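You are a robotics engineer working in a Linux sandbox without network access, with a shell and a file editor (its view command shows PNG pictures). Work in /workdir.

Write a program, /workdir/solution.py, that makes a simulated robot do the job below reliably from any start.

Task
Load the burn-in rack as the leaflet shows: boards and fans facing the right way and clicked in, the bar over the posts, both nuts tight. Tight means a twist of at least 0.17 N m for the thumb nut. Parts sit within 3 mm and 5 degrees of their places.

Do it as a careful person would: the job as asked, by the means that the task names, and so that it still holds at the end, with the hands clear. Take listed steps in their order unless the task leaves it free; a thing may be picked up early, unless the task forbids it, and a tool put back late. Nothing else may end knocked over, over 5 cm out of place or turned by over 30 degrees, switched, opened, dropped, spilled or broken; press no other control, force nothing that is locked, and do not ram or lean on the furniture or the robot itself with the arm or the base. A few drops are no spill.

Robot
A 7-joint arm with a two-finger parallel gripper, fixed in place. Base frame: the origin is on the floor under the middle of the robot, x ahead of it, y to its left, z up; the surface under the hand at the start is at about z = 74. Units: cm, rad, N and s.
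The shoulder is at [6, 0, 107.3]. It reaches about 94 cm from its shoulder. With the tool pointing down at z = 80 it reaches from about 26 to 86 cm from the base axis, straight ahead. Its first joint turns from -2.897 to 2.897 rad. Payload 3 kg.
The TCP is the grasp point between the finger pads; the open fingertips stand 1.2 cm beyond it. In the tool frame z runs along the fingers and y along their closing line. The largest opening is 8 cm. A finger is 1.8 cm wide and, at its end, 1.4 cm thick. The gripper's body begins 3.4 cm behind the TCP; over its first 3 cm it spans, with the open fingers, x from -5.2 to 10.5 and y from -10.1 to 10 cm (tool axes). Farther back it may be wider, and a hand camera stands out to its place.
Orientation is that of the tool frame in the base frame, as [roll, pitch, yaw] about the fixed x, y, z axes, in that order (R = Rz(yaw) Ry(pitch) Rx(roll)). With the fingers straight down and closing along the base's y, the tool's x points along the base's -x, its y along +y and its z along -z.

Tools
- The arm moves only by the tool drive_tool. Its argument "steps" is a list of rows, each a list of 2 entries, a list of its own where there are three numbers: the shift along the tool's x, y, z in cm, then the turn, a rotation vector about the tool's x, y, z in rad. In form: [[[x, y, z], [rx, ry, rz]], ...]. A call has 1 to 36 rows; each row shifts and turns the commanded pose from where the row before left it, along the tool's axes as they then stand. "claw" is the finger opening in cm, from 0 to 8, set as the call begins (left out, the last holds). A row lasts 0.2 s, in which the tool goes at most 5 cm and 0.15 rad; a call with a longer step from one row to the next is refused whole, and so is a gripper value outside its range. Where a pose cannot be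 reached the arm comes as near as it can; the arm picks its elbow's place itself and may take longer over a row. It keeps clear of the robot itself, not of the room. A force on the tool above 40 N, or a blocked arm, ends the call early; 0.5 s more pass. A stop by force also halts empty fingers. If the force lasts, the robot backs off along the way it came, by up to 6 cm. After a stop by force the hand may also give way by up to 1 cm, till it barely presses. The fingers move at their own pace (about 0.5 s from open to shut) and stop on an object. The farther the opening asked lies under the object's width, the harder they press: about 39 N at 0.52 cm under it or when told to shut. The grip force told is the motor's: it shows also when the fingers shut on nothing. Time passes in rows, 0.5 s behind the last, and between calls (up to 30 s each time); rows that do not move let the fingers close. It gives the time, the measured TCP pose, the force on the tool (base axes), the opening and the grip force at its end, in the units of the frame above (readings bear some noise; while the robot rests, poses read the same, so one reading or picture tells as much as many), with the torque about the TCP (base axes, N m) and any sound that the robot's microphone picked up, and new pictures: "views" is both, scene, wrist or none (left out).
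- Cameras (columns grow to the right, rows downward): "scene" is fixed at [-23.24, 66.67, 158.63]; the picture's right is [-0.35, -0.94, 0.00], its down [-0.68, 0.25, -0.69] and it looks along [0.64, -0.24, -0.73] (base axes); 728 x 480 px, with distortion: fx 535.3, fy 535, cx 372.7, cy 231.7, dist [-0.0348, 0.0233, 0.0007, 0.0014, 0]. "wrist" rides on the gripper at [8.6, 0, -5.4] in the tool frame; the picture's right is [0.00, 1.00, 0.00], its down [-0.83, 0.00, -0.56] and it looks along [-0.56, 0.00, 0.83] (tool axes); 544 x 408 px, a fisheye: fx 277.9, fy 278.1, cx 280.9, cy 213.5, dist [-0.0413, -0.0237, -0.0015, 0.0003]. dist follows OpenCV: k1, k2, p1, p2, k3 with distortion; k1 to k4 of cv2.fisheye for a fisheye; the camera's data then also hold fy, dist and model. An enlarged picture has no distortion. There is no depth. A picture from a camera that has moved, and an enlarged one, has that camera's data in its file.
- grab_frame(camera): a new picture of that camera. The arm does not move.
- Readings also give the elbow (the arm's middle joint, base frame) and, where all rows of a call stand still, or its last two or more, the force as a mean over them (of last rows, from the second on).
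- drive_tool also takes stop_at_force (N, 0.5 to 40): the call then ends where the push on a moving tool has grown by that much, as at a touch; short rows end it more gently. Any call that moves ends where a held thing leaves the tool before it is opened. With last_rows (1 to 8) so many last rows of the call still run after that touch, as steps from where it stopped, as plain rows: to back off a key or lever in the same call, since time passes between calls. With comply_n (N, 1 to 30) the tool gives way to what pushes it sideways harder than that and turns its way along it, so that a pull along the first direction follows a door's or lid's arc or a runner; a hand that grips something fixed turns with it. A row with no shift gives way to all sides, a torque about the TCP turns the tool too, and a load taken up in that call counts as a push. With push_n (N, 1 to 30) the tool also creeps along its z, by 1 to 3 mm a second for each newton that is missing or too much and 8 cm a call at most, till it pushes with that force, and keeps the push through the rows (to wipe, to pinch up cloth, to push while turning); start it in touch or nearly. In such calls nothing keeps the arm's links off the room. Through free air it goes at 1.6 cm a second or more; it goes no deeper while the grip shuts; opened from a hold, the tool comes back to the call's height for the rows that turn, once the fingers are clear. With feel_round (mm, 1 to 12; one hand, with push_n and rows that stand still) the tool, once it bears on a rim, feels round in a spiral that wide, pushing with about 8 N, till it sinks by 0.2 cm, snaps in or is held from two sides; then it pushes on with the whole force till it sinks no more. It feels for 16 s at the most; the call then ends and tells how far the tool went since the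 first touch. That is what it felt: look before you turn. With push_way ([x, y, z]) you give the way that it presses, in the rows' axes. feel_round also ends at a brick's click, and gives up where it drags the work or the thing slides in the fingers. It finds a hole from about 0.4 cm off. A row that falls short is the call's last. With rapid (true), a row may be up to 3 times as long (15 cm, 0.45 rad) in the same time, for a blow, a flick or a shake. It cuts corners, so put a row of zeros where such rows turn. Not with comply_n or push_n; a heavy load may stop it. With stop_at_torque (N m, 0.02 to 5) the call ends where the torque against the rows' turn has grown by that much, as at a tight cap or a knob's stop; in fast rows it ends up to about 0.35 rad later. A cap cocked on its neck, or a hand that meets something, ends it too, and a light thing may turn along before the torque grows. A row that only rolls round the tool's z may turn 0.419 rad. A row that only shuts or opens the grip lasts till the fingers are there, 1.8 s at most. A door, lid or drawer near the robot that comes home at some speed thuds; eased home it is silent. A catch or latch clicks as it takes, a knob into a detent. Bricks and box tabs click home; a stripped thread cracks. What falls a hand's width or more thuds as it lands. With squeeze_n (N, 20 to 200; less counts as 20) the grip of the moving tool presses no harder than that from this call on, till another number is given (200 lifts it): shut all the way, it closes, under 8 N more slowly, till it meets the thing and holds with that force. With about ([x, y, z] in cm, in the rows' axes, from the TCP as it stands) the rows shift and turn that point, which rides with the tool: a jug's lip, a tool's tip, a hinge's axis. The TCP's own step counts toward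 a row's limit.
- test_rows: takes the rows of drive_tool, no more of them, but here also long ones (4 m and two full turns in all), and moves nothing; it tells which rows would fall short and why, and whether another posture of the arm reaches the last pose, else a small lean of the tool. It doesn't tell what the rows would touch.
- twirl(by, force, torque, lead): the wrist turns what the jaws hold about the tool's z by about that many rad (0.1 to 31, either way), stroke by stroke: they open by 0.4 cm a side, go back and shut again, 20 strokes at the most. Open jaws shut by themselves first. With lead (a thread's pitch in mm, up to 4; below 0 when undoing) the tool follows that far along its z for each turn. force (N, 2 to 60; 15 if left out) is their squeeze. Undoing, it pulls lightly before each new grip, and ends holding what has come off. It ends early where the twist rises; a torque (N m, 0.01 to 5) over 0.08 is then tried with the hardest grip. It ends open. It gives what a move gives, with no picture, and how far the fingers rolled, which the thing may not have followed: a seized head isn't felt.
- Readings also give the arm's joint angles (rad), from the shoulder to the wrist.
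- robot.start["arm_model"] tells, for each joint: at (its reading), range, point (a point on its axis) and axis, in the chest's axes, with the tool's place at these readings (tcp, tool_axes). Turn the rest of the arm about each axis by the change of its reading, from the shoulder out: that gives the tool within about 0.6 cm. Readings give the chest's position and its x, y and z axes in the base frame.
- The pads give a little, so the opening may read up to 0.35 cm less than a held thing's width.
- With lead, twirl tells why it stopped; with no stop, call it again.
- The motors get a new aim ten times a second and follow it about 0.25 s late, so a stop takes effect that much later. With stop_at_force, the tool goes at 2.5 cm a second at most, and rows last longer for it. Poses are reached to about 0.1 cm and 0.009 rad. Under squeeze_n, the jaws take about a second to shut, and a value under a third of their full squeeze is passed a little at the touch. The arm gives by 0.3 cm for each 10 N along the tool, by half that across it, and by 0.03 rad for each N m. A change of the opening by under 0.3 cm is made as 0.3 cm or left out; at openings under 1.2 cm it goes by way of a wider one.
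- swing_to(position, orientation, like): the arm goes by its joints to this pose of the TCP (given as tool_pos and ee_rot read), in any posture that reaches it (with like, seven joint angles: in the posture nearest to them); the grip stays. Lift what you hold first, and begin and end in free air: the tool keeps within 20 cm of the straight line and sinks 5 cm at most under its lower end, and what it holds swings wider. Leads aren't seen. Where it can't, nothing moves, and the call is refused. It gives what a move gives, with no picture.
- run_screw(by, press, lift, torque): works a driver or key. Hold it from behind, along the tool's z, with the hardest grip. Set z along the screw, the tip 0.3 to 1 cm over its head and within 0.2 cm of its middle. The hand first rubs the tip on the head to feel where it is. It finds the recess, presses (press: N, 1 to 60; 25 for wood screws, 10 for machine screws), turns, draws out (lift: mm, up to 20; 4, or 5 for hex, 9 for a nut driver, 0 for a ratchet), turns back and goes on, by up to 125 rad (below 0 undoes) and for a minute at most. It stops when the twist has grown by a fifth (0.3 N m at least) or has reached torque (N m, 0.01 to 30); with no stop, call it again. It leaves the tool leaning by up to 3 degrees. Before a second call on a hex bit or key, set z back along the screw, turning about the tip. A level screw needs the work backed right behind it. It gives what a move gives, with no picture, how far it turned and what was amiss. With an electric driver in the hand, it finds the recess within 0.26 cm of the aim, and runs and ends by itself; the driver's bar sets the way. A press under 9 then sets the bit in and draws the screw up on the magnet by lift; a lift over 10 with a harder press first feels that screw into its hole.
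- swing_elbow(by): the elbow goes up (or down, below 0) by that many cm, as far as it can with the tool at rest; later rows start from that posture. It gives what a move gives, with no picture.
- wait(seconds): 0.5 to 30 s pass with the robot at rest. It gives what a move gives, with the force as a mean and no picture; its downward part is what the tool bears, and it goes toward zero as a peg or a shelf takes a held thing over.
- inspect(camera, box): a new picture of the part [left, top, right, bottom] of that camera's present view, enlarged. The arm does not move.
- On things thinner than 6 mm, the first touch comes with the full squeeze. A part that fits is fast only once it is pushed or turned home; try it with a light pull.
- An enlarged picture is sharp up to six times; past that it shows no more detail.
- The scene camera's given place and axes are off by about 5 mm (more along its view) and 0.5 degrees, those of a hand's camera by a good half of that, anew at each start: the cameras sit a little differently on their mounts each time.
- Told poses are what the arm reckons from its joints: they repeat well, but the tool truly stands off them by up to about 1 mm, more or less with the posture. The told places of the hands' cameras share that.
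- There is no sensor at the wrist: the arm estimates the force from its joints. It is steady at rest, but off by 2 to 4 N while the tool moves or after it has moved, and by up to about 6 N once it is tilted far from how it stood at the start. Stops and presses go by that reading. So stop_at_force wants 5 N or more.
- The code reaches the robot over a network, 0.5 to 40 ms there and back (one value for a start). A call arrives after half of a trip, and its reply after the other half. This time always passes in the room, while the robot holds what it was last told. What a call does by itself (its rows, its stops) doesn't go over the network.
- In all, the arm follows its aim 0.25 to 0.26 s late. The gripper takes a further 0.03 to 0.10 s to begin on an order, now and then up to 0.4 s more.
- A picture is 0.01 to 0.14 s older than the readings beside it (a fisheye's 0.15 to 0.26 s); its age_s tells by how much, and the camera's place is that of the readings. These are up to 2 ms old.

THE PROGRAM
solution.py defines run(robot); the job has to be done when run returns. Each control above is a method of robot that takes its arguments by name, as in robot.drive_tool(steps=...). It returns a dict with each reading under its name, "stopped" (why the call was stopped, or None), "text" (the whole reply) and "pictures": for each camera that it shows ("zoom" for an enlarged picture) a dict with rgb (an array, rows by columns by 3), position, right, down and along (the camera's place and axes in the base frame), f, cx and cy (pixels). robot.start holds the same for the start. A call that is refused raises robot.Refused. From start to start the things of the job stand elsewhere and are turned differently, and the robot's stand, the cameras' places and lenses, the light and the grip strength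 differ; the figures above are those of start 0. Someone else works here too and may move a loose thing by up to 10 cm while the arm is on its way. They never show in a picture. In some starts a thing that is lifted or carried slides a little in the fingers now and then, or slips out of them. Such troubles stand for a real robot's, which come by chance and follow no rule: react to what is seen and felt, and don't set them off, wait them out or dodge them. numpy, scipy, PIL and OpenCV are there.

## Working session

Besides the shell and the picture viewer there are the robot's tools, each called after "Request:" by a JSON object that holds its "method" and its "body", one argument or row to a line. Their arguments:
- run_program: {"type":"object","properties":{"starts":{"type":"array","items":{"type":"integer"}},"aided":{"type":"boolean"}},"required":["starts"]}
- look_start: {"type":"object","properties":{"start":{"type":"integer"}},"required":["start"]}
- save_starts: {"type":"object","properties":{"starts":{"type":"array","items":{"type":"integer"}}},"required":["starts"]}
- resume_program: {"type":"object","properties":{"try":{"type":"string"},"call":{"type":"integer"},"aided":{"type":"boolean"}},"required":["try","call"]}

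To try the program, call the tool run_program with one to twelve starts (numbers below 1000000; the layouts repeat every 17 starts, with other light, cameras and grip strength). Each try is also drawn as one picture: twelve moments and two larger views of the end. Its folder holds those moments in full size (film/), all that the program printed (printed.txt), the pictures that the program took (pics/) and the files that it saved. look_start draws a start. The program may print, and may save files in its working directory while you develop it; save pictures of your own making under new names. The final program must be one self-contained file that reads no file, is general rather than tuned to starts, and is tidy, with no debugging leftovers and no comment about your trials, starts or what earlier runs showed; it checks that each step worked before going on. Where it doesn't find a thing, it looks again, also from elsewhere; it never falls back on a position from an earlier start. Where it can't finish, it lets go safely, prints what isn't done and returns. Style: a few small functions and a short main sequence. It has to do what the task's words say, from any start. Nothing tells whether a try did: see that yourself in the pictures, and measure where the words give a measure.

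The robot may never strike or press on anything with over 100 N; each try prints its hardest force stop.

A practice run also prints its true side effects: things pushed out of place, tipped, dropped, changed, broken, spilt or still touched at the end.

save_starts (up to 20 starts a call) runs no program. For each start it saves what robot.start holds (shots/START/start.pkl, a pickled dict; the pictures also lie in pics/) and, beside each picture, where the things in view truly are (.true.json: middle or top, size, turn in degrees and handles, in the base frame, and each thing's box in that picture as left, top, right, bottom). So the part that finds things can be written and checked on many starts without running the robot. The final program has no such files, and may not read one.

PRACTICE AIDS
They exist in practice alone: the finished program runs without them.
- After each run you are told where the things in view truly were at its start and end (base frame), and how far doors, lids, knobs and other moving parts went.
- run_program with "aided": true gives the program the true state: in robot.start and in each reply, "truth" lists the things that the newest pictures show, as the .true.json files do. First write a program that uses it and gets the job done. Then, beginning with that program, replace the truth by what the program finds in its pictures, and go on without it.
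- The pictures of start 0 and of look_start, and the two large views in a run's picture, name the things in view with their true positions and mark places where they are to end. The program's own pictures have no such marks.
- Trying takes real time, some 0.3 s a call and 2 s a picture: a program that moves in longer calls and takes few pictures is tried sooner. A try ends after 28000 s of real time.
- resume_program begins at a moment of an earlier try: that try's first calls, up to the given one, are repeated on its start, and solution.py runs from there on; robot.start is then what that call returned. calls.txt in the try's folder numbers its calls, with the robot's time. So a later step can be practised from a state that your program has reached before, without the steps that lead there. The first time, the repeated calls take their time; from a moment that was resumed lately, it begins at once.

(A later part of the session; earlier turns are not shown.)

```bash
cd /workdir && cat src/e_world.py src/f_cell.py
```

```text
# ------------------------------------------------------------------ what is on the bench

UP, OVER = np.eye(4), rot("x", 180)
SPINS = [rot("z", yaw) for yaw in range(0, 360, 30)]
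ON_FACE, ON_SIDE = [rot("x", 90), rot("x", -90)], [rot("y", 90), rot("y", -90)]
RESTS = {"guide": [UP, OVER] + ON_FACE, "board": [UP, rot("y", -90), rot("y", 86)], "fan": [UP] + ON_FACE + ON_SIDE,
         "bar": [UP, rot("x", 92.5), rot("x", -92.5)], "sleeve": [UP, ON_FACE[0]], "nut": [UP, rot("x", 46), ON_FACE[0], OVER]}
# What gives a thing away: patches of a material, with their size and height.
MARKS = {"rack": [(BLUE, 6, 1.4)], "holder": [(SLATE, 5, 0.8)], "full magazine": [(GREEN, 4, 6)],
         "magazine": [(SLATE, 4, 0.8)],
         "guide": [(RED, 3, 2.5)], "board": [(OLIVE, 2, 1), (GREEN, 2, 1), (GREEN, 2, 6)], "fan": [(YELLOW, 0.8, 7.2), (BLACK, 2, 2)],
         "sleeve": [(WHITE, 0.8, 6), (WHITE, 0.8, 1)], "bar": [(BLACK, 1.2, 5), (BLACK, 1.2, 1)],
         "nut": [(BRASS, 1, 1.6)]}
FLOORS = {"rack": PLATE, "holder": 0.8, "magazine": 0.8}
ROUND = ("sleeve", "nut")
SURE = 0.42


def stood(thing, known):
    """The thing, raised or lowered onto the bench or the plate under it."""
    floor = 0.0
    for other in known if thing.kind in RESTS else []:
        local = apply(inv(other.T), thing.middle)
        if other.kind in FLOORS and ((local > other.shape.low) & (local < other.shape.high))[:2].all():
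            floor = FLOORS[other.kind]
    return thing.at(shift(z=BENCH_Z + floor - thing.low[2]) @ thing.T)


def levelled(thing):
    """The pose of a thing; for a round one that leans, the like pose in which its y is level."""
    leans = thing.kind in ROUND and abs(thing.T[2, 2]) < 0.995
    return thing.T @ rot("z", heading(thing.T[2, :2])) if leans else thing.T


def attitudes(kind, rest):
    """A thing of this kind in this rest, turned every way, with its middle at the origin."""
    shape = SHAPES[kind]
    step = 360 if kind in ROUND and abs(rest[2, 2]) > 0.99 else 10 if shape.radius > 8 else 20
    return [rot("z", yaw) @ rest @ pose(-shape.middle) for yaw in range(0, 360, step)]


def patches(kind, views, point, radius, known):
    """Places within the radius of the point where the views agree on unexplained marks of this kind; the best first."""
    evidences, found = [Evidence(view.small, known) for view in views], []
    steps = np.arange(-radius, radius, 0.4)
    offsets = np.dstack(np.meshgrid(steps, steps, [0.0]))
    for material, size, height in MARKS[kind] if views else []:
        places = offsets + (*point[:2], BENCH_Z + height)
        gain, seen = sum(evidence.at(places, material) for evidence in evidences).transpose(2, 0, 1)
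        gain = gain / (seen + 1.5)
        score = cv2.GaussianBlur(gain, (0, 0), 1.7 * size) - 2 * cv2.GaussianBlur(gain, (0, 0), 6 * size)
        score[norm(offsets) > radius] = 0
        for rank in range(5):
            best = np.unravel_index(score.argmax(), score.shape)
            if score[best] > 0.01:
                found.append((rank, places[best]))
            score[norm(places - places[best]) < max(2.5 * size, 0.7 * SHAPES[kind].radius)] = 0
    return [place for _, place in sorted(found, key=lambda patch: patch[0])]


def best_views(views, point, count):
    """The views that show the point largest and clear of their borders."""
    def merit(view):
        pixel = view.project(point)
        return min(0.25, min(*(pixel / view.size), *(1 - pixel / view.size))) * view.f / norm(point - view.T[:3, 3])

    return sorted((view for view in views if merit(view) > 0), key=merit, reverse=True)[:count]


def resting(kind, views, place, known):
    """Guesses at a thing near the place: for each of its rests, the pose that explains the colours best."""
    shape, looks = SHAPES[kind], {}
    for view in views[:2]:
        evidence = Evidence(view.crop(place, 1.9 * shape.radius, 80), known)
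        for rest in RESTS.get(kind, [UP]):
            places = [evidence.best_place(stood(Thing(kind, shape, pose(place) @ attitude), known))
                      for attitude in attitudes(kind, rest)]
            best = max(places, key=lambda option: option[0])[1]
            best = stood(evidence.best_place(stood(best, known))[1], known)
            looks[best] = likeness(best, views, known)
    rests = {tuple(thing.T[2, :3].round(1)): thing for thing in sorted(looks, key=looks.get)
             if looks[thing] > max(-0.15, max(looks.values()) - 0.25)}
    return [thing for first in rests.values() for thing in look_alikes(first)]


def scatter(shape, evidences, place):
    """Poses of the shape near the place, turned any way, that draw most support from the views; the best first."""
    (points, normals, materials), radius, rng = shape.skin, 3 + shape.radius / 2, np.random.default_rng(0)

    def merit(turns, middles):
        axes = turns.as_matrix().swapaxes(1, 2)
        surface = (points - shape.middle) @ axes + middles[:, None]
        sunk = (BENCH_Z - surface[..., 2].min(1)).clip(0)
        return np.mean([evidence.support(surface, normals @ axes, materials) for evidence in evidences], 0) - 0.1 * sunk

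    spots = rng.uniform((-radius, -radius, 0), (radius, radius, 13), (200, 400, 3)) + (*place[:2], BENCH_Z)
    gain, seen = sum(evidence.at(spots, np.bincount(materials).argmax()) for evidence in evidences).reshape(-1, 2).T
    odds, turns = np.float64(gain / (seen + 1)) ** 4 + 1e-12, Rotation.random(12000, rng)
    middles = rng.choice(spots.reshape(-1, 3), len(turns), p=odds / odds.sum())
    middles += turns.apply(shape.middle - rng.choice(points, len(turns)))
    merits = merit(turns, middles)
    for count, width in zip((400, 400, 250, 250, 150, 150, 100, 100), (1, 0.7, 0.5, 0.35, 0.25, 0.15, 0.1, 0.06)):
        best = np.repeat(np.argsort(-merits)[:count], 20)
        steps = rng.normal(size=(len(best), 6)) * width * (np.arange(len(best)) % 20 > 0)[:, None]
        turns = Rotation.from_rotvec(0.45 * steps[:, 3:]) * turns[best]
        middles = middles[best] + 0.25 * shape.radius * steps[:, :3]
        merits = merit(turns, middles)
        best = merits.reshape(-1, 20).argmax(1) + np.arange(0, len(best), 20)
        turns, middles, merits = turns[best], middles[best], merits[best]
    return [pose(middles[i], turns[i].as_rotvec()) @ pose(-shape.middle) for i in np.argsort(-merits)]


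def tumbled(kind, views, place, known):
    """Guesses at a thing near the place that may lie or lean any way."""
    shape, found = SHAPES[kind], []
    for T in scatter(shape, [Evidence(view.crop(place, 3 + 1.5 * shape.radius, 200), known) for view in views], place):
        if all(shape.distance(apply(inv(other.T) @ T, shape.skin[0])).max() > 0.15 * shape.radius for other in found):
            found.append(Thing(kind, shape, T))
    for thing in found[:10]:
        fit(thing, views, known, [0.5, 0.5, 0.5, 6, 6, 6])
    return found[:10]


def upheld(thing, known):
    """Whether the thing can stay as it is: its middle is amid the places where it bears, and it is sunk into nothing."""
    points = apply(thing.T, thing.shape.points)
    gaps = [(other.kind, other.shape.distance(apply(inv(other.T), points))) for other in known if thing.gap(other) < 0.5]
    gaps.append(("bench", points[:, 2] - BENCH_Z))
    bearing = points[np.min([gap for kind, gap in gaps if kind != "leaflet"], 0) < 0.5] - thing.middle
    spread = (bearing @ np.array([T[:3, 0] for T in SPINS]).T).max(0, initial=-99)
    return min(gap.min() for _, gap in gaps) > -0.5 and spread.min() > -0.15 * thing.shape.radius


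def settled(thing, known):
    """The thing, tipped into the nearest of its rests."""
    ups = [thing.T[:3, :3] @ rest[2, :3] for rest in RESTS[thing.kind]]
    up, about = max(ups, key=lambda direction: direction[2]), pose(thing.middle)
    return stood(thing.at(about @ pose(turn=np.cross(up, (0, 0, 1))) @ inv(about) @ thing.T), known)


def rate(thing, views, known, level=False):
    """Fits the thing to the views; near 1 where both its edges and its colours show, near 0 where it isn't."""
    size = thing.shape.radius
    lean = 0.1 if level else 1 + 8 / size
    share = fit(thing, views, known, [0.2 + 0.06 * size] * 2 + [0.2, lean, lean, 4 + 8 / size])
    doubt = 0.3 * (thing.kind in RESTS and not upheld(thing, known))
    return 0.65 * share + 0.35 * likeness(thing, views, known) - doubt


def search(kind, views, places, known, enough=0.62, hunches=()):
    """The thing of this kind that shows best, of the hunches or near one of the places; or None."""
    ratings = {None: SURE, **{thing: rate(thing, best_views(views, thing.middle, 3), known) for thing in hunches}}
    for guess, handicap, count in ((resting, 0, 10), (tumbled, 0.08, 2 * (kind in RESTS))):
        for place in places[:count]:
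            sight = best_views(views, place, 3)
            if sight and max(ratings.values()) < enough - handicap:
                ratings.update({thing: rate(thing, sight, known) - handicap for thing in guess(kind, sight, place, known)})
    trace("search", kind, [f"{ratings[t]:.2f}@{t.middle[0]:.0f},{t.middle[1]:.0f}/{tilt(t.T):.0f}" for t in sorted(ratings, key=ratings.get, reverse=True)[:6] if t])  #D
    return max(ratings, key=ratings.get)


def look_alikes(thing):
    """The thing, and the poses that its outline hardly tells from it."""
    axes = {"rack": "z", "guide": "xyz", "fan": "z", "full magazine": "z"}.get(thing.kind, "")
    about = pose(thing.shape.middle)
    return [thing] + [thing.at(thing.T @ about @ rot(axis, 180) @ inv(about)) for axis in axes]


def search_leaflet(views, rack):
    """The leaflet behind the rack, by its pattern of dark pictures on white, with its rating."""
    shape, eye = SHAPES["leaflet"], np.array([0, -90.0, 50])
    rays = np.mgrid[-22:22:1.8, 0:1, -8:27:1.4].reshape(3, -1).T - eye
    depth, face = shape.cast(eye, rays)
    hit = np.isfinite(depth)
    points, pattern = eye + rays[hit] * depth[hit, None], 1.0 * (shape.materials[face[hit]] == WHITE)
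    pattern = (pattern - pattern.mean()) / pattern.std()
    places = np.mgrid[-24:24:1.5, 18:42:1.5, 0:1].reshape(3, -1).T
    turns = [rot("z", yaw) for yaw in range(-44, 45, 4)]
    match = np.zeros((len(turns), len(places)))
    for view in views:
        shade = cv2.GaussianBlur(tone(view.rgb)[..., 2], (0, 0), 0.8 * view.f / norm(rack.middle - view.T[:3, 3]))
        for row, turn in zip(match, turns):
            pixels = np.float32(view.project(apply(rack.T, apply(turn, points) + places[:, None])))
            seen = cv2.remap(shade, pixels[..., 0], pixels[..., 1], cv2.INTER_LINEAR, borderValue=5.0)
            row += seen @ pattern / (seen.std(1) + 0.05)
    i, j = np.unravel_index(match.argmax(), match.shape)
    leaflet = Thing("leaflet", shape, rack.T @ pose(places[j]) @ turns[i])
    return fit(leaflet, views, [rack], [1, 1, 0.3, 0.5, 0.5, 3]), leaflet


def in_sight(eye, thing, others):
    """The share of the thing that the others do not hide from the eye."""
    rays = apply(thing.T, thing.shape.points[::len(thing.shape.points) // 40]) - eye
    depths = [other.shape.cast(apply(inv(other.T), eye), rays @ other.T[:3, :3])[0] for other in others]
    return (np.min(depths + [np.full(len(rays), 1)], 0) > 0.98).mean()


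# ------------------------------------------------------------------ moving and looking among the things

STOCK = {"magazine": 1, "holder": 1, "guide": 2, "board": 6, "fan": 2, "bar": 1, "nut": 2, "sleeve": 2}
STATIONS = [[(-26, 0), (2, -5), (30, 0)], [(38, -8), (30, 16), (0, 12), (-30, 12), (-14, -12), (14, -12)]]


def raised(T, height):
    return shift(z=height) @ T


class Relief:
    """The heights of the bench and the things on it, on a grid."""
    STEP, COUNT = 0.3, 600

    def __init__(self, things, middle):
        self.corner = middle[:2] - self.STEP * self.COUNT / 2
        grid = np.mgrid[:self.COUNT, :self.COUNT, :1].reshape(3, -1).T * self.STEP + (*self.corner, BENCH_Z)
        self.heights = np.float32(grid[:, 2])
        for thing in things:
            near = ((grid > thing.low) & (grid < thing.high))[:, :2].all(1)
            eye, points = raised(thing.T, 1000)[:3, 3], apply(thing.T, thing.shape.points)
            rays = grid[near] - eye
            depth, _ = thing.shape.cast(apply(inv(thing.T), eye), rays @ thing.T[:3, :3])
            self.heights[near] = np.maximum(self.heights[near], eye[2] + depth * rays[:, 2])
            np.maximum.at(self.heights, self.index(points), points[:, 2])

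    def index(self, points):
        cells = np.int32((points[..., :2] - self.corner) / self.STEP + 0.5).clip(0, self.COUNT - 1)
        return cells[..., 0] * self.COUNT + cells[..., 1]

    def widened(self, margin):
        disc = cv2.getStructuringElement(cv2.MORPH_ELLIPSE, (2 * round(margin / self.STEP) + 1,) * 2)
        return cv2.dilate(self.heights.reshape(self.COUNT, -1), disc).ravel()


def underside(bodies):
    """The lowest point of the bodies' edges over each square cm."""
    points = np.vstack([apply(body.T, body.shape.points) for body in bodies])
    points = points[np.argsort(points[:, 2])]
    return points[np.unique(np.floor(points[:, :2]) @ (1, 1000), return_index=True)[1]]


class Cell:
    """The arm, the things known to be on the bench, and the part in the hand (in the tool frame)."""

    def __init__(self, robot):
        self.arm, self.things, self.load, self.grasp = Arm(robot), [], None, None
        self.rack, self.leaflet, self.footprint, self.fixed, self.sightings = None, None, None, [], []
        self.seats, self.hunches, self.ghosts, self.tries, self.headroom = {}, [], [], Counter(), 27.0

    def besides(self, *things):
        return [thing for thing in self.things if thing not in things]

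    def clearance(self, T, opening, obstacles, wrist=None, load=None):
        bodies = [Thing("hand", hand_shape(round(opening, 1)), T)]
        bodies += [Thing("wrist", WRIST, pose(wrist))] if wrist is not None else []
        bodies += [load.at(T @ load.T)] if load else []
        above = min(body.low[2] for body in bodies) - BENCH_Z - self.headroom
        return min([above] + [body.gap(thing) for body in bodies for thing in obstacles])

    def passable(self, poses, margin):
        within, wrists = self.arm.reaches(poses, 0.03)
        return within[within.argmax():].all() and all(
            self.clearance(T, self.arm.opening, self.things, wrist, self.load) > margin for T, wrist in zip(poses, wrists))

    def leeway(self, goal):
        """The clearance that can be kept where the hand sets out and arrives."""
        ends = [self.clearance(T, self.arm.opening, self.things, load=self.load) for T in (self.arm.T, goal)]
        return min(0.6, *ends) - 0.15

    def route(self, goal):
        """The lowest clear way to the goal: up, round the robot, and down."""
        arm, start, tight = self.arm, self.arm.T, self.leeway(goal)
        watchdog()  #D
        for rise in (0, 2, 4, 6, 8, 10, 13, 16, 20, 25, 30):
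            level = min(start[2, 3], goal[2, 3]) + rise
            A, B = (raised(T, max(0, level - T[2, 3])) for T in (start, goal))
            up, down = line(start, A, 1.6), line(B, goal, 1.6)
            if self.passable([A] + arm.arc(A, B, 2.2), 1.2) and self.passable(up + down, tight):
                return up + [A] + arm.arc(A, B, 4) + [B] + down
        return None

    def travel(self, goal):
        way = self.route(goal)
        if way is None:
            raise Trouble("there is no clear way for the hand")
        self.arm.go(way)

    def overhang(self, points):
        """How far each point lies outside the part of the bench that the large things span; below 0 inside."""
        return (points[..., :2] @ self.footprint[:, :2].T + self.footprint[:, 2]).max(-1)

    def low_way(self, goal):
        """A way for the part in the hand on which it would not fall far, nor off the bench."""
        arm, relief, rng = self.arm, Relief(self.things, self.rack.middle), np.random.default_rng(0)
        poses = np.array([arm.T] + arm.arc(arm.T, goal, 2.5, 30))
        hand, (*maps, crowd) = hand_shape(round(arm.opening, 1)), map(relief.widened, (0.6, 1.8, 3.6))
        bodies = [[self.load.at(T @ self.load.T), Thing("hand", hand, T)] for T in poses]
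        bottoms, lows = [underside(pair) for pair in bodies], np.array([load.low[2] for load, _ in bodies])
        waves = np.sin(np.linspace(0, np.pi, len(poses))[:, None] * np.arange(1, 6)) / np.arange(1, 6) ** 1.3
        radii = np.r_[norm((poses[:, :3, 3] - arm.shoulder)[:, :2]), 40, 70]
        bends = np.zeros((1, 5, 3))
        for width in (12, 6, 3, 1.5, 0.7):
            bends = np.vstack([bends, rng.choice(bends, 400) + rng.normal(size=(400, 5, 3)) * (width, width, 0)])
            shifts = waves @ bends
            for k, points in enumerate(bottoms):
                index = relief.index(points + shifts[:, k, None])
                far = norm((poses[k] - poses[[0, -1]])[:, :2, 3] + shifts[:, k, None, :2]).min(1) > 4
                tight, wide = ((heights[index] - points[:, 2]).max(1) for heights in maps)
                shifts[:, k, 2] = np.maximum(np.where(far, wide, tight) + 1.3, BENCH_Z + 2 - lows[k])
            tops = cv2.erode(cv2.dilate(poses[:, 2, 3] + shifts[..., 2], np.ones((1, 7))), np.ones((1, 5)))
            shifts[..., 2] = tops - poses[:, 2, 3]
            shifts = np.pad(shifts, ((0, 0), (1, 1), (0, 0)))
            ways = np.pad(poses[:, :3, 3], ((1, 1), (0, 0)), "edge") + shifts
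            radius = norm((ways - arm.shoulder)[..., :2])
            harm = (2 + np.pad(lows, 1, "edge") + shifts[..., 2] - BENCH_Z + (self.overhang(ways) + 7).clip(0)
                    + 3 * abs(radius - radius.clip(radii.min(), radii.max()))
                    + (crowd[relief.index(ways)] - BENCH_Z) * 3 / self.load.shape.radius)
            order = np.argsort((norm(np.diff(ways, axis=1)) * (harm[:, 1:] + harm[:, :-1])).sum(1))
            bends = bends[order[:12]]
        return along([arm.T] + [pose(step) @ T for step, T in zip(shifts[order[0], 1:], poses)] + [goal], 1.8)

    def carry(self, place):
        """Brings the part in the hand to this pose."""
        goal = place @ inv(self.load.T)
        way = self.low_way(goal)
        if self.passable(way, self.leeway(goal)):
            self.arm.go(way)
        else:
            trace("no low way")  #D
            self.travel(goal)

    def mind_posture(self):
        """If the upper arm has wound itself round, unwinds it high above the bench."""
        if abs(self.arm.joints[2]) > 1.2:
            self.travel(self.arm.from_polar((self.arm.polar(self.rack.T)[0], 42, 6, 0, 0, 40)))
            self.arm.unwind()
            trace("unwound", self.arm.joints)  #D

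    def vantages(self, point, distance):
        """Reachable poses from which the camera sees the point at this distance."""
        poses = []
        for yaw, pitch in product(range(0, 360, 30), (0, 15, 30)):
            T = rot("z", yaw) @ DOWN @ rot("y", pitch)
            camera = T @ self.arm.mount @ rot("x", 6)
            poses.append(pose(point - camera[:3, 3] - distance * camera[:3, 2]) @ T)
        return [T for T, within in zip(poses, self.arm.reaches(poses)[0]) if within]

    def tour(self, thing, distance, count):
        """Brings the camera to count places, well apart, with a good sight of the thing; stops at each."""
        arm, point, used = self.arm, thing.middle, []
        options = []
        for T in self.vantages(point, distance) + self.vantages(point, distance + 9):
            eye = (T @ arm.mount)[:3, 3]
            if self.clearance(T, arm.opening, self.things, load=self.load) > 1.3:
                side = (eye - point) / norm(eye - point)
                merit = 2 * in_sight(eye, thing, self.besides(thing)) - norm(eye - point) / 15 + 3 * min(norm(side[:2]), 0.3)
                options.append((T, side, merit))
        for _ in range(min(len(options), count + 8)):
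            if len(used) == count:
                break
            spin = arm.polar(arm.T)[5]
            options.sort(key=lambda o: o[2] - abs(arm.polar(o[0])[5] - spin) / 500
                         + 2 * min([0.55] + [norm(o[1] - side) for side in used]))
            T, side, _ = options.pop()
            way = self.route(T)
            if way:
                arm.go(way)
                used.append(side)
                yield

    def watch(self, thing, distance, radius, count=2):
        self.mind_posture()
        return [self.arm.look(thing.middle, radius) for _ in self.tour(thing, distance, count)]

    def calibrate(self, views):
        """Finds where the rack stands and how the camera sits on the hand from all views of the rack so far."""
        arm, rack = self.arm, self.rack
        marks = np.vstack([box(-14.6, 14.6, -4.6, 8.4, PLATE, PLATE)[:4], [(*post, POST_TOP) for post in POSTS]])
        for view in views:
            seen = rack.at(rack.T)
            share = fit(seen, [view], self.besides(rack), [1.2, 1.2, 0.3, 0.5, 0.5, 1.5])
            trace("calibrate", share, inv(rack.T) @ seen.T)  #D
            if share > 0.5:
                self.sightings.append((view.T @ inv(arm.mount_error), apply(inv(view.T) @ seen.T, marks)))
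        if len(self.sightings) < 2:
            raise Trouble("the hand's camera does not see the rack")
        level = shift(*rack.T[:2, 3], BENCH_Z) @ rot("z", heading(rack.T[:3, 0]))

        def errors(x):
            found = [x / (0.35, 0.35, 0.35, 0.006, 0.006, 0.006, 5, 5, 0.03, 0.0005, 0.0005, 1)]
            for camera, seen in self.sightings:
                local = apply(inv(camera @ pose(x[:3], x[3:6])) @ level @ pose(x[6:9], x[9:]), marks)
                found.append((local * seen[:, 2:] / local[:, 2:] - seen)[:, :2].ravel() / 0.06)
            return np.concatenate(found)

        x = least_squares(errors, np.zeros(12), loss="soft_l1", f_scale=2).x
        arm.mount_error, rack.T = pose(x[:3], x[3:6]), level @ pose(x[6:9], x[9:])
        trace("calibrated", arm.mount_error, rack.T, 0.06 * errors(x)[12:].std())  #D

    def find_rack(self):
        """Finds the rack, roughly, by the fixed camera or else by the hand's."""
        arm = self.arm
        for bearing in (None, -30, 70, 20):
            if bearing is not None:
                self.travel(arm.from_polar((bearing, 45, 8, 0, 0, 0)))
            view = arm.look_from_outside() if bearing is None else arm.look(apply(arm.T, (-15, 0, 40)), 80)
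            rack = search("rack", [view], patches("rack", [view], (35, 15), 55, []), [])
            if rack:
                return rack
        raise Trouble("the rack was not found")

    def find_fixtures(self):
        """Finds the rack and the leaflet, keeping high above them."""
        arm, self.rack = self.arm, self.find_rack()
        self.things, wide, near = [self.rack], [], []
        for _ in self.tour(self.rack, 42, 4):
            wide.append(arm.look(self.rack.middle, 80))
            near.append(arm.look(self.rack.middle, 19))
        self.calibrate(near)
        share, self.leaflet = search_leaflet(wide, self.rack)
        trace("leaflet", share, inv(self.rack.T) @ self.leaflet.T)  #D
        if share < 0.35:
            raise Trouble("the leaflet was not found")
        self.things.append(self.leaflet)
        self.fixed = list(self.things)

    def missing(self):
        return [kind for kind, count in STOCK.items() for _ in range(count - sum(t.kind == kind for t in self.things))]

    def find(self, kind, views):
        """Searches the views for a thing in reach, but not under the leaflet or where it was twice seen in error."""
        leaflet = inv(self.leaflet.T)
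        places = [place for place in patches(kind, views, self.rack.middle, 52, self.things)
                  if norm((place - self.arm.shoulder)[:2]) < 92 and not (abs(apply(leaflet, place)[:2] - (0, 12)) < 20).all()
                  and sum(norm((place - ghost.middle)[:2]) < ghost.shape.radius for ghost in self.ghosts) < 2]
        hunches = [thing.at(thing.T) for thing in self.hunches if thing.kind == kind]
        thing = search(kind, views, [hunch.middle for hunch in hunches[:1]] + places, self.things, hunches=hunches)
        if kind == "holder" and thing and thing.T[:3, 1] @ self.rack.T[:3, 1] < 0:
            thing.T = thing.T @ rot("z", 180)
        return thing

    def take_stock(self, views, doubted):
        """Forgets the doubted things that the views show to be gone, and searches them for all that is missing."""
        for thing in doubted:
            seen, sight = thing.at(thing.T), best_views(views, thing.middle, 3)
            if thing in self.things and len(sight) > 1:
                rating = rate(seen, sight, self.besides(thing))
                if rating < 0.33:
                    trace("gone", thing, rating)  #D
                    self.things.remove(thing)
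                elif rating > 0.55 and norm(seen.middle - thing.middle) > 0.3:
                    trace("shifted", thing, seen, rating)  #D
                    thing.T = seen.T
        if self.missing().count("board") == 6:
            full = self.find("full magazine", views)
            if full:
                self.things.append(Thing("magazine", SHAPES["magazine"], full.T))
                self.things += [Thing("board", SHAPES["board"], full.T @ slot) for slot in MAGAZINE_SLOTS[::-1]]
        for kind in self.missing():
            self.things += filter(None, [self.find(kind, views)])

    def survey(self, near=None):
        """Finds the loose things from above, first near a place; while some are missing, looks from elsewhere."""
        self.headroom, views, doubted = 13.0, [], self.besides(*self.fixed)
        rounds = [[(apply(self.rack.T, (x, y, 1)), 40, 27, 2) for x, y in stations] for stations in STATIONS]
        for stations in ([[((*near[:2], BENCH_Z + 2), 30, 17, 3)]] if near is not None else []) + rounds:
            for point, distance, radius, count in stations:
                views += self.watch(Thing("place", WRIST, pose(point)), distance, radius, count)
            self.take_stock(views, doubted)
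            if not self.missing() or not views:
                break
        self.headroom = 0.0
        if not views:
            raise Trouble("the hand cannot get a sight of the bench")
        if self.footprint is None:
            large = [thing.corners[:, :2] for thing in self.things if thing.shape.radius > 8]
            self.footprint = ConvexHull(np.vstack(large)).equations
        trace("surveyed", [t for t in self.things[2:] if t not in doubted and t not in self.fixed], "missing", self.missing())  #D
```

```bash
cd /workdir && cat src/g_grasp.py
```

```text
# ------------------------------------------------------------------ choosing grasps

# T is the hand's pose in the part's frame. A skew is a turn of the open hand about the vertical,
# which a lying part follows as the fingers close.
Grasp = namedtuple("Grasp", "name T back width cost pitch skew", defaults=[0])
Hold = namedtuple("Hold", "cost grasp")
# In a part's frame: the grasp point, the closing line, the way the fingers point and the width;
# then a price for last resorts, and the way out where that is not straight back.
Grip = namedtuple("Grip", "point closing way width price out", defaults=[0, None])
X, Y, Z = np.eye(3)
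BOTH = (-1, 1)
GRIPS = {
    "guide": [Grip((x, 0, 3.2), Y, -Z, 1.18) for x in (0, -3, 3, -6, 6, -8.6, 8.6)]
    + [Grip((8.3 * a, 1.12 * b, 2.1), Z, -a * X - b * Y, 4.2) for a in BOTH for b in BOTH]
    + [Grip((x, 0.95 * b, 2.1), Z, -b * Y, 4.2) for x in (0, -4.5, 4.5) for b in BOTH]
    + [Grip((8.6 * a, 0, 1), Y, Z, 1.18, 25) for a in BOTH],
    "board": [Grip((x, -0.95, 8.1), Y, -Z, 3.9) for x in (0, -0.5, 0.6)]
    + [Grip((1.65, -0.95, 8.1), Y, -X - Z, 3.6), Grip((-0.5, -0.95, 8.1), Y, X - Z, 3.9),
       Grip((0.6, -2.1, 8), X, Y, 1.36, 25), Grip((0.6, 0.2, 8), X, -Y, 1.36, 25),
       Grip((1.55, -0.95, 8.05), Z, -X, 1.7, 25), Grip((0.6, 0, 4), Y, -X, 5.8, 25),
       Grip((-0.7, 0, 5.1), Y, X, 5.8, 25), Grip((-0.8, 0, 2), Y, X, 5.8, 25), Grip((-0.8, 2.15, 3), Z, X, 6, 25)],
    "fan": [Grip((0, 0, 6.1), X, -Z, 5.98)] + [Grip((2 * a, 0, 5.7), Y, -a * X - Z, 2.48) for a in BOTH]
    + [Grip((0, 0.6 * a, 3.75 + 1.8 * b), X, -a * Y - b * Z, 5.98) for a in BOTH for b in BOTH]
    + [Grip((0, 0.8 * a, 3.37), Z, -a * Y, 6.75, 25) for a in BOTH],
    "sleeve": [Grip((0, 0, 6.3), Y, -Z, 1.4), Grip((1, 0, 6), Y, -X - Z, 1.4), Grip((0.85, 0, 4.7), Y, -X, 1.4),
               Grip((0.85, 0, 3.45), Z, -X, 6.9, 25)],
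    "bar": [Grip((0, 0, 4.8), Y, -Z, 1.2), Grip((0, 0.4, 2.5), X, -Z, 6.8, 25, (0, 3.4, 1.6)),
            Grip((0, 0.95, 2.45), X, -Y - Z, 6.8, 25), Grip((0, 0.85, 2.8), Z, -Y, 5.6, 25)],
    "nut": [Grip((0, 0, 1.8), Y, -Z, 2.42), Grip((0.5, 0, 1.75), Y, -X - Z, 2.42), Grip((0.5, 0, -0.22), Y, Z - X, 2.42),
            Grip((0, 0, 0), Y, Z, 2.42), Grip((0.8, 0, 0.75), Z, -X, 1.5, 25)],
}
SYMMETRIES = {"bar": SPINS[::6], "nut": SPINS, "sleeve": SPINS + [shift(z=6.9) @ rot("y", 180) @ T for T in SPINS]}
# How a part that lies can be left on the bench; where the hand cannot turn it far enough, it tips the rest of the way.
STOPS = {**RESTS, "guide": RESTS["guide"] + ON_SIDE, "board": RESTS["board"][1:],
         "bar": RESTS["bar"] + [rot("x", 16), rot("x", -16)], "nut": [UP, rot("x", 46), rot("x", 103)]}
PAD = np.mgrid[-0.5:0.6:0.25, 0:1, -0.4:0.9:0.2].reshape(3, -1).T


def fits(part, T, back, width):
    """Whether the open hand gets to this pose without touching the part, and both pads then bear on it."""
    pads = [apply(T, PAD + (0, side * (width / 2 - 0.2), 0)) for side in BOTH]
    return (all(part.shape.distance(pad).min() < 0 for pad in pads) and
            all(Thing("hand", hand_shape(gape(width)), T @ pose(k * back)).gap(part) > 0.15 for k in (0, 0.2, 0.4, 0.6)))


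@lru_cache(None)
def grasps(kind):
    """All grasps of a part; those that a symmetric part does not tell apart share a name."""
    found = []
    for (i, grip), side in product(enumerate(GRIPS[kind]), BOTH):
        G, way, cost = pose(grip.point), grip.way / norm(grip.way), 2 * norm(grip.point[:2]) + grip.price
        G[:3, :3] = np.c_[np.cross(side * grip.closing, way), side * grip.closing, way]
        for pitch in (0, -7, 7, -15, 15, -25, 25, -35, 35, -45, 45):
            T = G @ rot("y", pitch)
            back = T[:3, :3].T @ (grip.out or -5 * T[:3, 2])
            if fits(Thing(kind, SHAPES[kind], UP), T, back, grip.width):
                found += [Grasp((i, side, pitch), S @ T, pose(back), grip.width, cost, abs(pitch) if way[2] == -1 else 90)
                          for S in SYMMETRIES.get(kind, [UP])]
    return found


def gape(width, skew=0):
    return round(min(8.0, (width + 2.4 * np.sin(np.radians(abs(skew)))) / np.cos(np.radians(skew)) + 0.9), 1)


def skewed(part, grasp, share=1.0):
    """The part as it lies once it has followed (this share of) the grasp's skew."""
    about = pose((part.T @ grasp.T)[:3, 3])
    return part.at(about @ rot("z", share * grasp.skew) @ inv(about) @ part.T)


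def can_follow(part, grasp, others):
    """Whether the skewed hand gets round the part, and the part has room to turn."""
    hand = Thing("hand", hand_shape(gape(grasp.width, grasp.skew)), skewed(part, grasp).T @ grasp.T)
    return hand.gap(part) > 0.15 and all(skewed(part, grasp, share).gap(other) > min(0, part.gap(other)) - 0.15
                                         for other in others for share in (0.5, 1))


def holds(cell, part, others, rise=3.0, most_pitch=90, skews=(0,)):
    """The best grasp of each name by which the hand can take or leave the part where it is."""
    options = [grasp._replace(skew=skew) for skew in skews for grasp in grasps(part.kind) if grasp.pitch <= most_pitch
               and part.T[2, :3] @ grasp.T[:3, 2] < -0.55 and abs(part.T[2, :3] @ grasp.T[:3, 1]) < 0.45]
    ends = [skewed(part, grasp).T @ grasp.T for grasp in options]
    ways = [way for T, grasp in zip(ends, options) for way in (T, T @ grasp.back, raised(T, rise))]
    within, wrists = cell.arm.reaches(ways) if ways else np.zeros((2, 0))
    found = {}
    for i in np.flatnonzero(within.reshape(-1, 3).all(1)):
        grasp, T = options[i], ends[i]
        cost = grasp.cost + tilt(T @ DOWN) + 150 * T[2, 1] ** 2 + abs(cell.arm.polar(T)[5] - 45) / 60
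        cost += 250 * bool(grasp.skew) + abs(grasp.skew) + 15 * (cell.tries[grasp.name] // 2)
        if grasp.name in found and found[grasp.name].cost < cost:
            continue
        room = min(cell.clearance(ways[k], gape(grasp.width, grasp.skew), others, wrists[k]) for k in (3 * i, 3 * i + 1))
        if room > 0.12 and (not grasp.skew or can_follow(part, grasp, others)):
            hidden = 1 - in_sight((ways[3 * i + 2] @ cell.arm.mount)[:3, 3], part, others)
            room = min(room, cell.clearance(T, grasp.width, others))
            hold = Hold(cost + 25 * max(0, 1 - room) + 12 * hidden, grasp)
            found[grasp.name] = min(hold, found.get(grasp.name, hold), key=lambda option: option.cost)
    return found


def free_spots(cell, part, count, apart):
    """Places amid the known things with most room for the part, in easy reach; the best first."""
    spots = np.mgrid[-20:100:2, -80:100:2, 0:1].reshape(3, -1).T + (0, 0, BENCH_Z + 0.5)
    spots = spots[cell.overhang(spots) < -1]
    room = np.min([other.shape.distance(apply(inv(other.T), spots + (0, 0, z)))
                   for other in cell.besides(part) for z in (0, 2)], 0)
    merit = np.minimum(room, 9) - np.maximum(abs(norm((spots - cell.arm.shoulder)[:, :2]) - 55) - 8, 0) / 2
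    merit -= norm(spots - part.middle) / 20 + (cell.overhang(spots) + 5).clip(0) / 2
    for _ in range(count):
        spot = spots[merit.argmax()]
        merit[norm(spots - spot) < apart] = -99
        yield spot


def stopovers(cell, part):
    """Poses in which the part can be left and taken anew: on the bench, or for a board in a free slot."""
    others = cell.besides(part)
    rests = [rest for rest in STOPS[part.kind] if rest is UP or tilt(part.T) > 40]
    places = [stood(part.at(pose(spot) @ rot("z", yaw) @ rest @ pose(-part.shape.middle)), [])
              for spot in free_spots(cell, part, 3, 8) for rest in rests
              for yaw in range(0, 1 if part.kind in ROUND and rest is UP else 360, 45)]
    slots = [part.at(cell.rack.T @ shift(x, 0, SLOT_FLOOR + 0.3) @ spin)
             for x in SLOTS for spin in SPINS[::6] if part.kind == "board"]
    return ([there for there in places if all(there.gap(other) > 1.5 for other in others)]
            + [there for there in slots if all(there.gap(other) > 0.2 or other.kind in ("rack", "guide") for other in others)])


def plan(cell, part, seat, rise, most_pitch):
    """The next move toward the seat: a grasp (None: none fits), the pose after it (None: any), and if that is the seat."""
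    others = cell.besides(part)
    here = holds(cell, part, others, skews=(0, -20, 20, -40, 40) if 60 < tilt(part.T) < 120 else (0,))
    if not here:
        return None, None, False
    last = holds(cell, part.at(seat), others, rise, most_pitch)
    moves = {name: (2 * hold.cost, hold.grasp, seat) for name, hold in last.items()}

    def cost(name):
        return moves[name][0] if name in moves else 1e6

    if all(hold.grasp.skew or name not in moves for name, hold in here.items()):
        stops = [(there.T, holds(cell, there, others, 6)) for there in stopovers(cell, part)]
        for T, stop in stops * 4:
            onward = 100 + min([hold.cost + cost(name) for name, hold in stop.items()], default=1e6)
            moves.update({name: (hold.cost + onward, hold.grasp, T) for name, hold in stop.items()
                          if hold.cost + onward < cost(name)})
    mine = min(here.values(), key=lambda hold: hold.cost + cost(hold.grasp.name)).grasp
    if mine.name not in moves:
        return mine, None, False
    _, grasp, T = moves[mine.name]
    return mine, T @ grasp.T @ inv(mine.T), T is seat


def touches(cell, part):
    """Poses of the shut hand with its tips just over the part; first those that are low and near its middle."""
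    points, normals, _ = part.shape.skin
    points, found = apply(part.T, points[normals @ part.T[2, :3] > 0.8]), []
    for point in points[np.argsort(norm(points - part.middle) + 2 * points[:, 2])]:
        if len(found) < 8 and all(norm(point - other) > 0.3 * part.shape.radius for other in found):
            found.append(point)
    poses = [raised(pose(point), 1.7 + abs(pitch) / 100) @ spin @ DOWN @ rot("y", pitch)
             for pitch in (0, 20, -20, 35) for point in found for spin in SPINS]
    return [T for T in poses if all(cell.clearance(raised(T, height), 0, cell.things) > 0.1 for height in (0, 2))]


def plan_drag(cell, part):
    """A pose of the hand that presses on the part, and the shift that draws it to a place with more room."""
    others, poses = cell.besides(part), touches(cell, part)
    least = [min(0.5, part.gap(other)) - 0.2 for other in others]
    for spot in free_spots(cell, part, 400, 2.5):
        way = (spot - part.middle) * (1, 1, 0)
        moves = [pose(k * way) for k in np.linspace(0, 1, int(norm(way)) + 2)]
        if poses and 2 < norm(way) < 26 and all(part.at(move @ part.T).gap(other) > gap
                                                for move in moves for other, gap in zip(others, least)):
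            within, wrists = cell.arm.reaches([move @ T for T in poses for move in (UP, moves[-1])])
            for T, wrist, reached in zip(poses, wrists[::2], within.reshape(-1, 2).all(1)):
                if reached and all(cell.clearance(move @ T, 0, others, apply(move, wrist)) > 0.4 for move in moves[::-2]):
                    return T, moves[-1]
    raise Trouble(f"the hand finds no way to take a {part.kind}")
```

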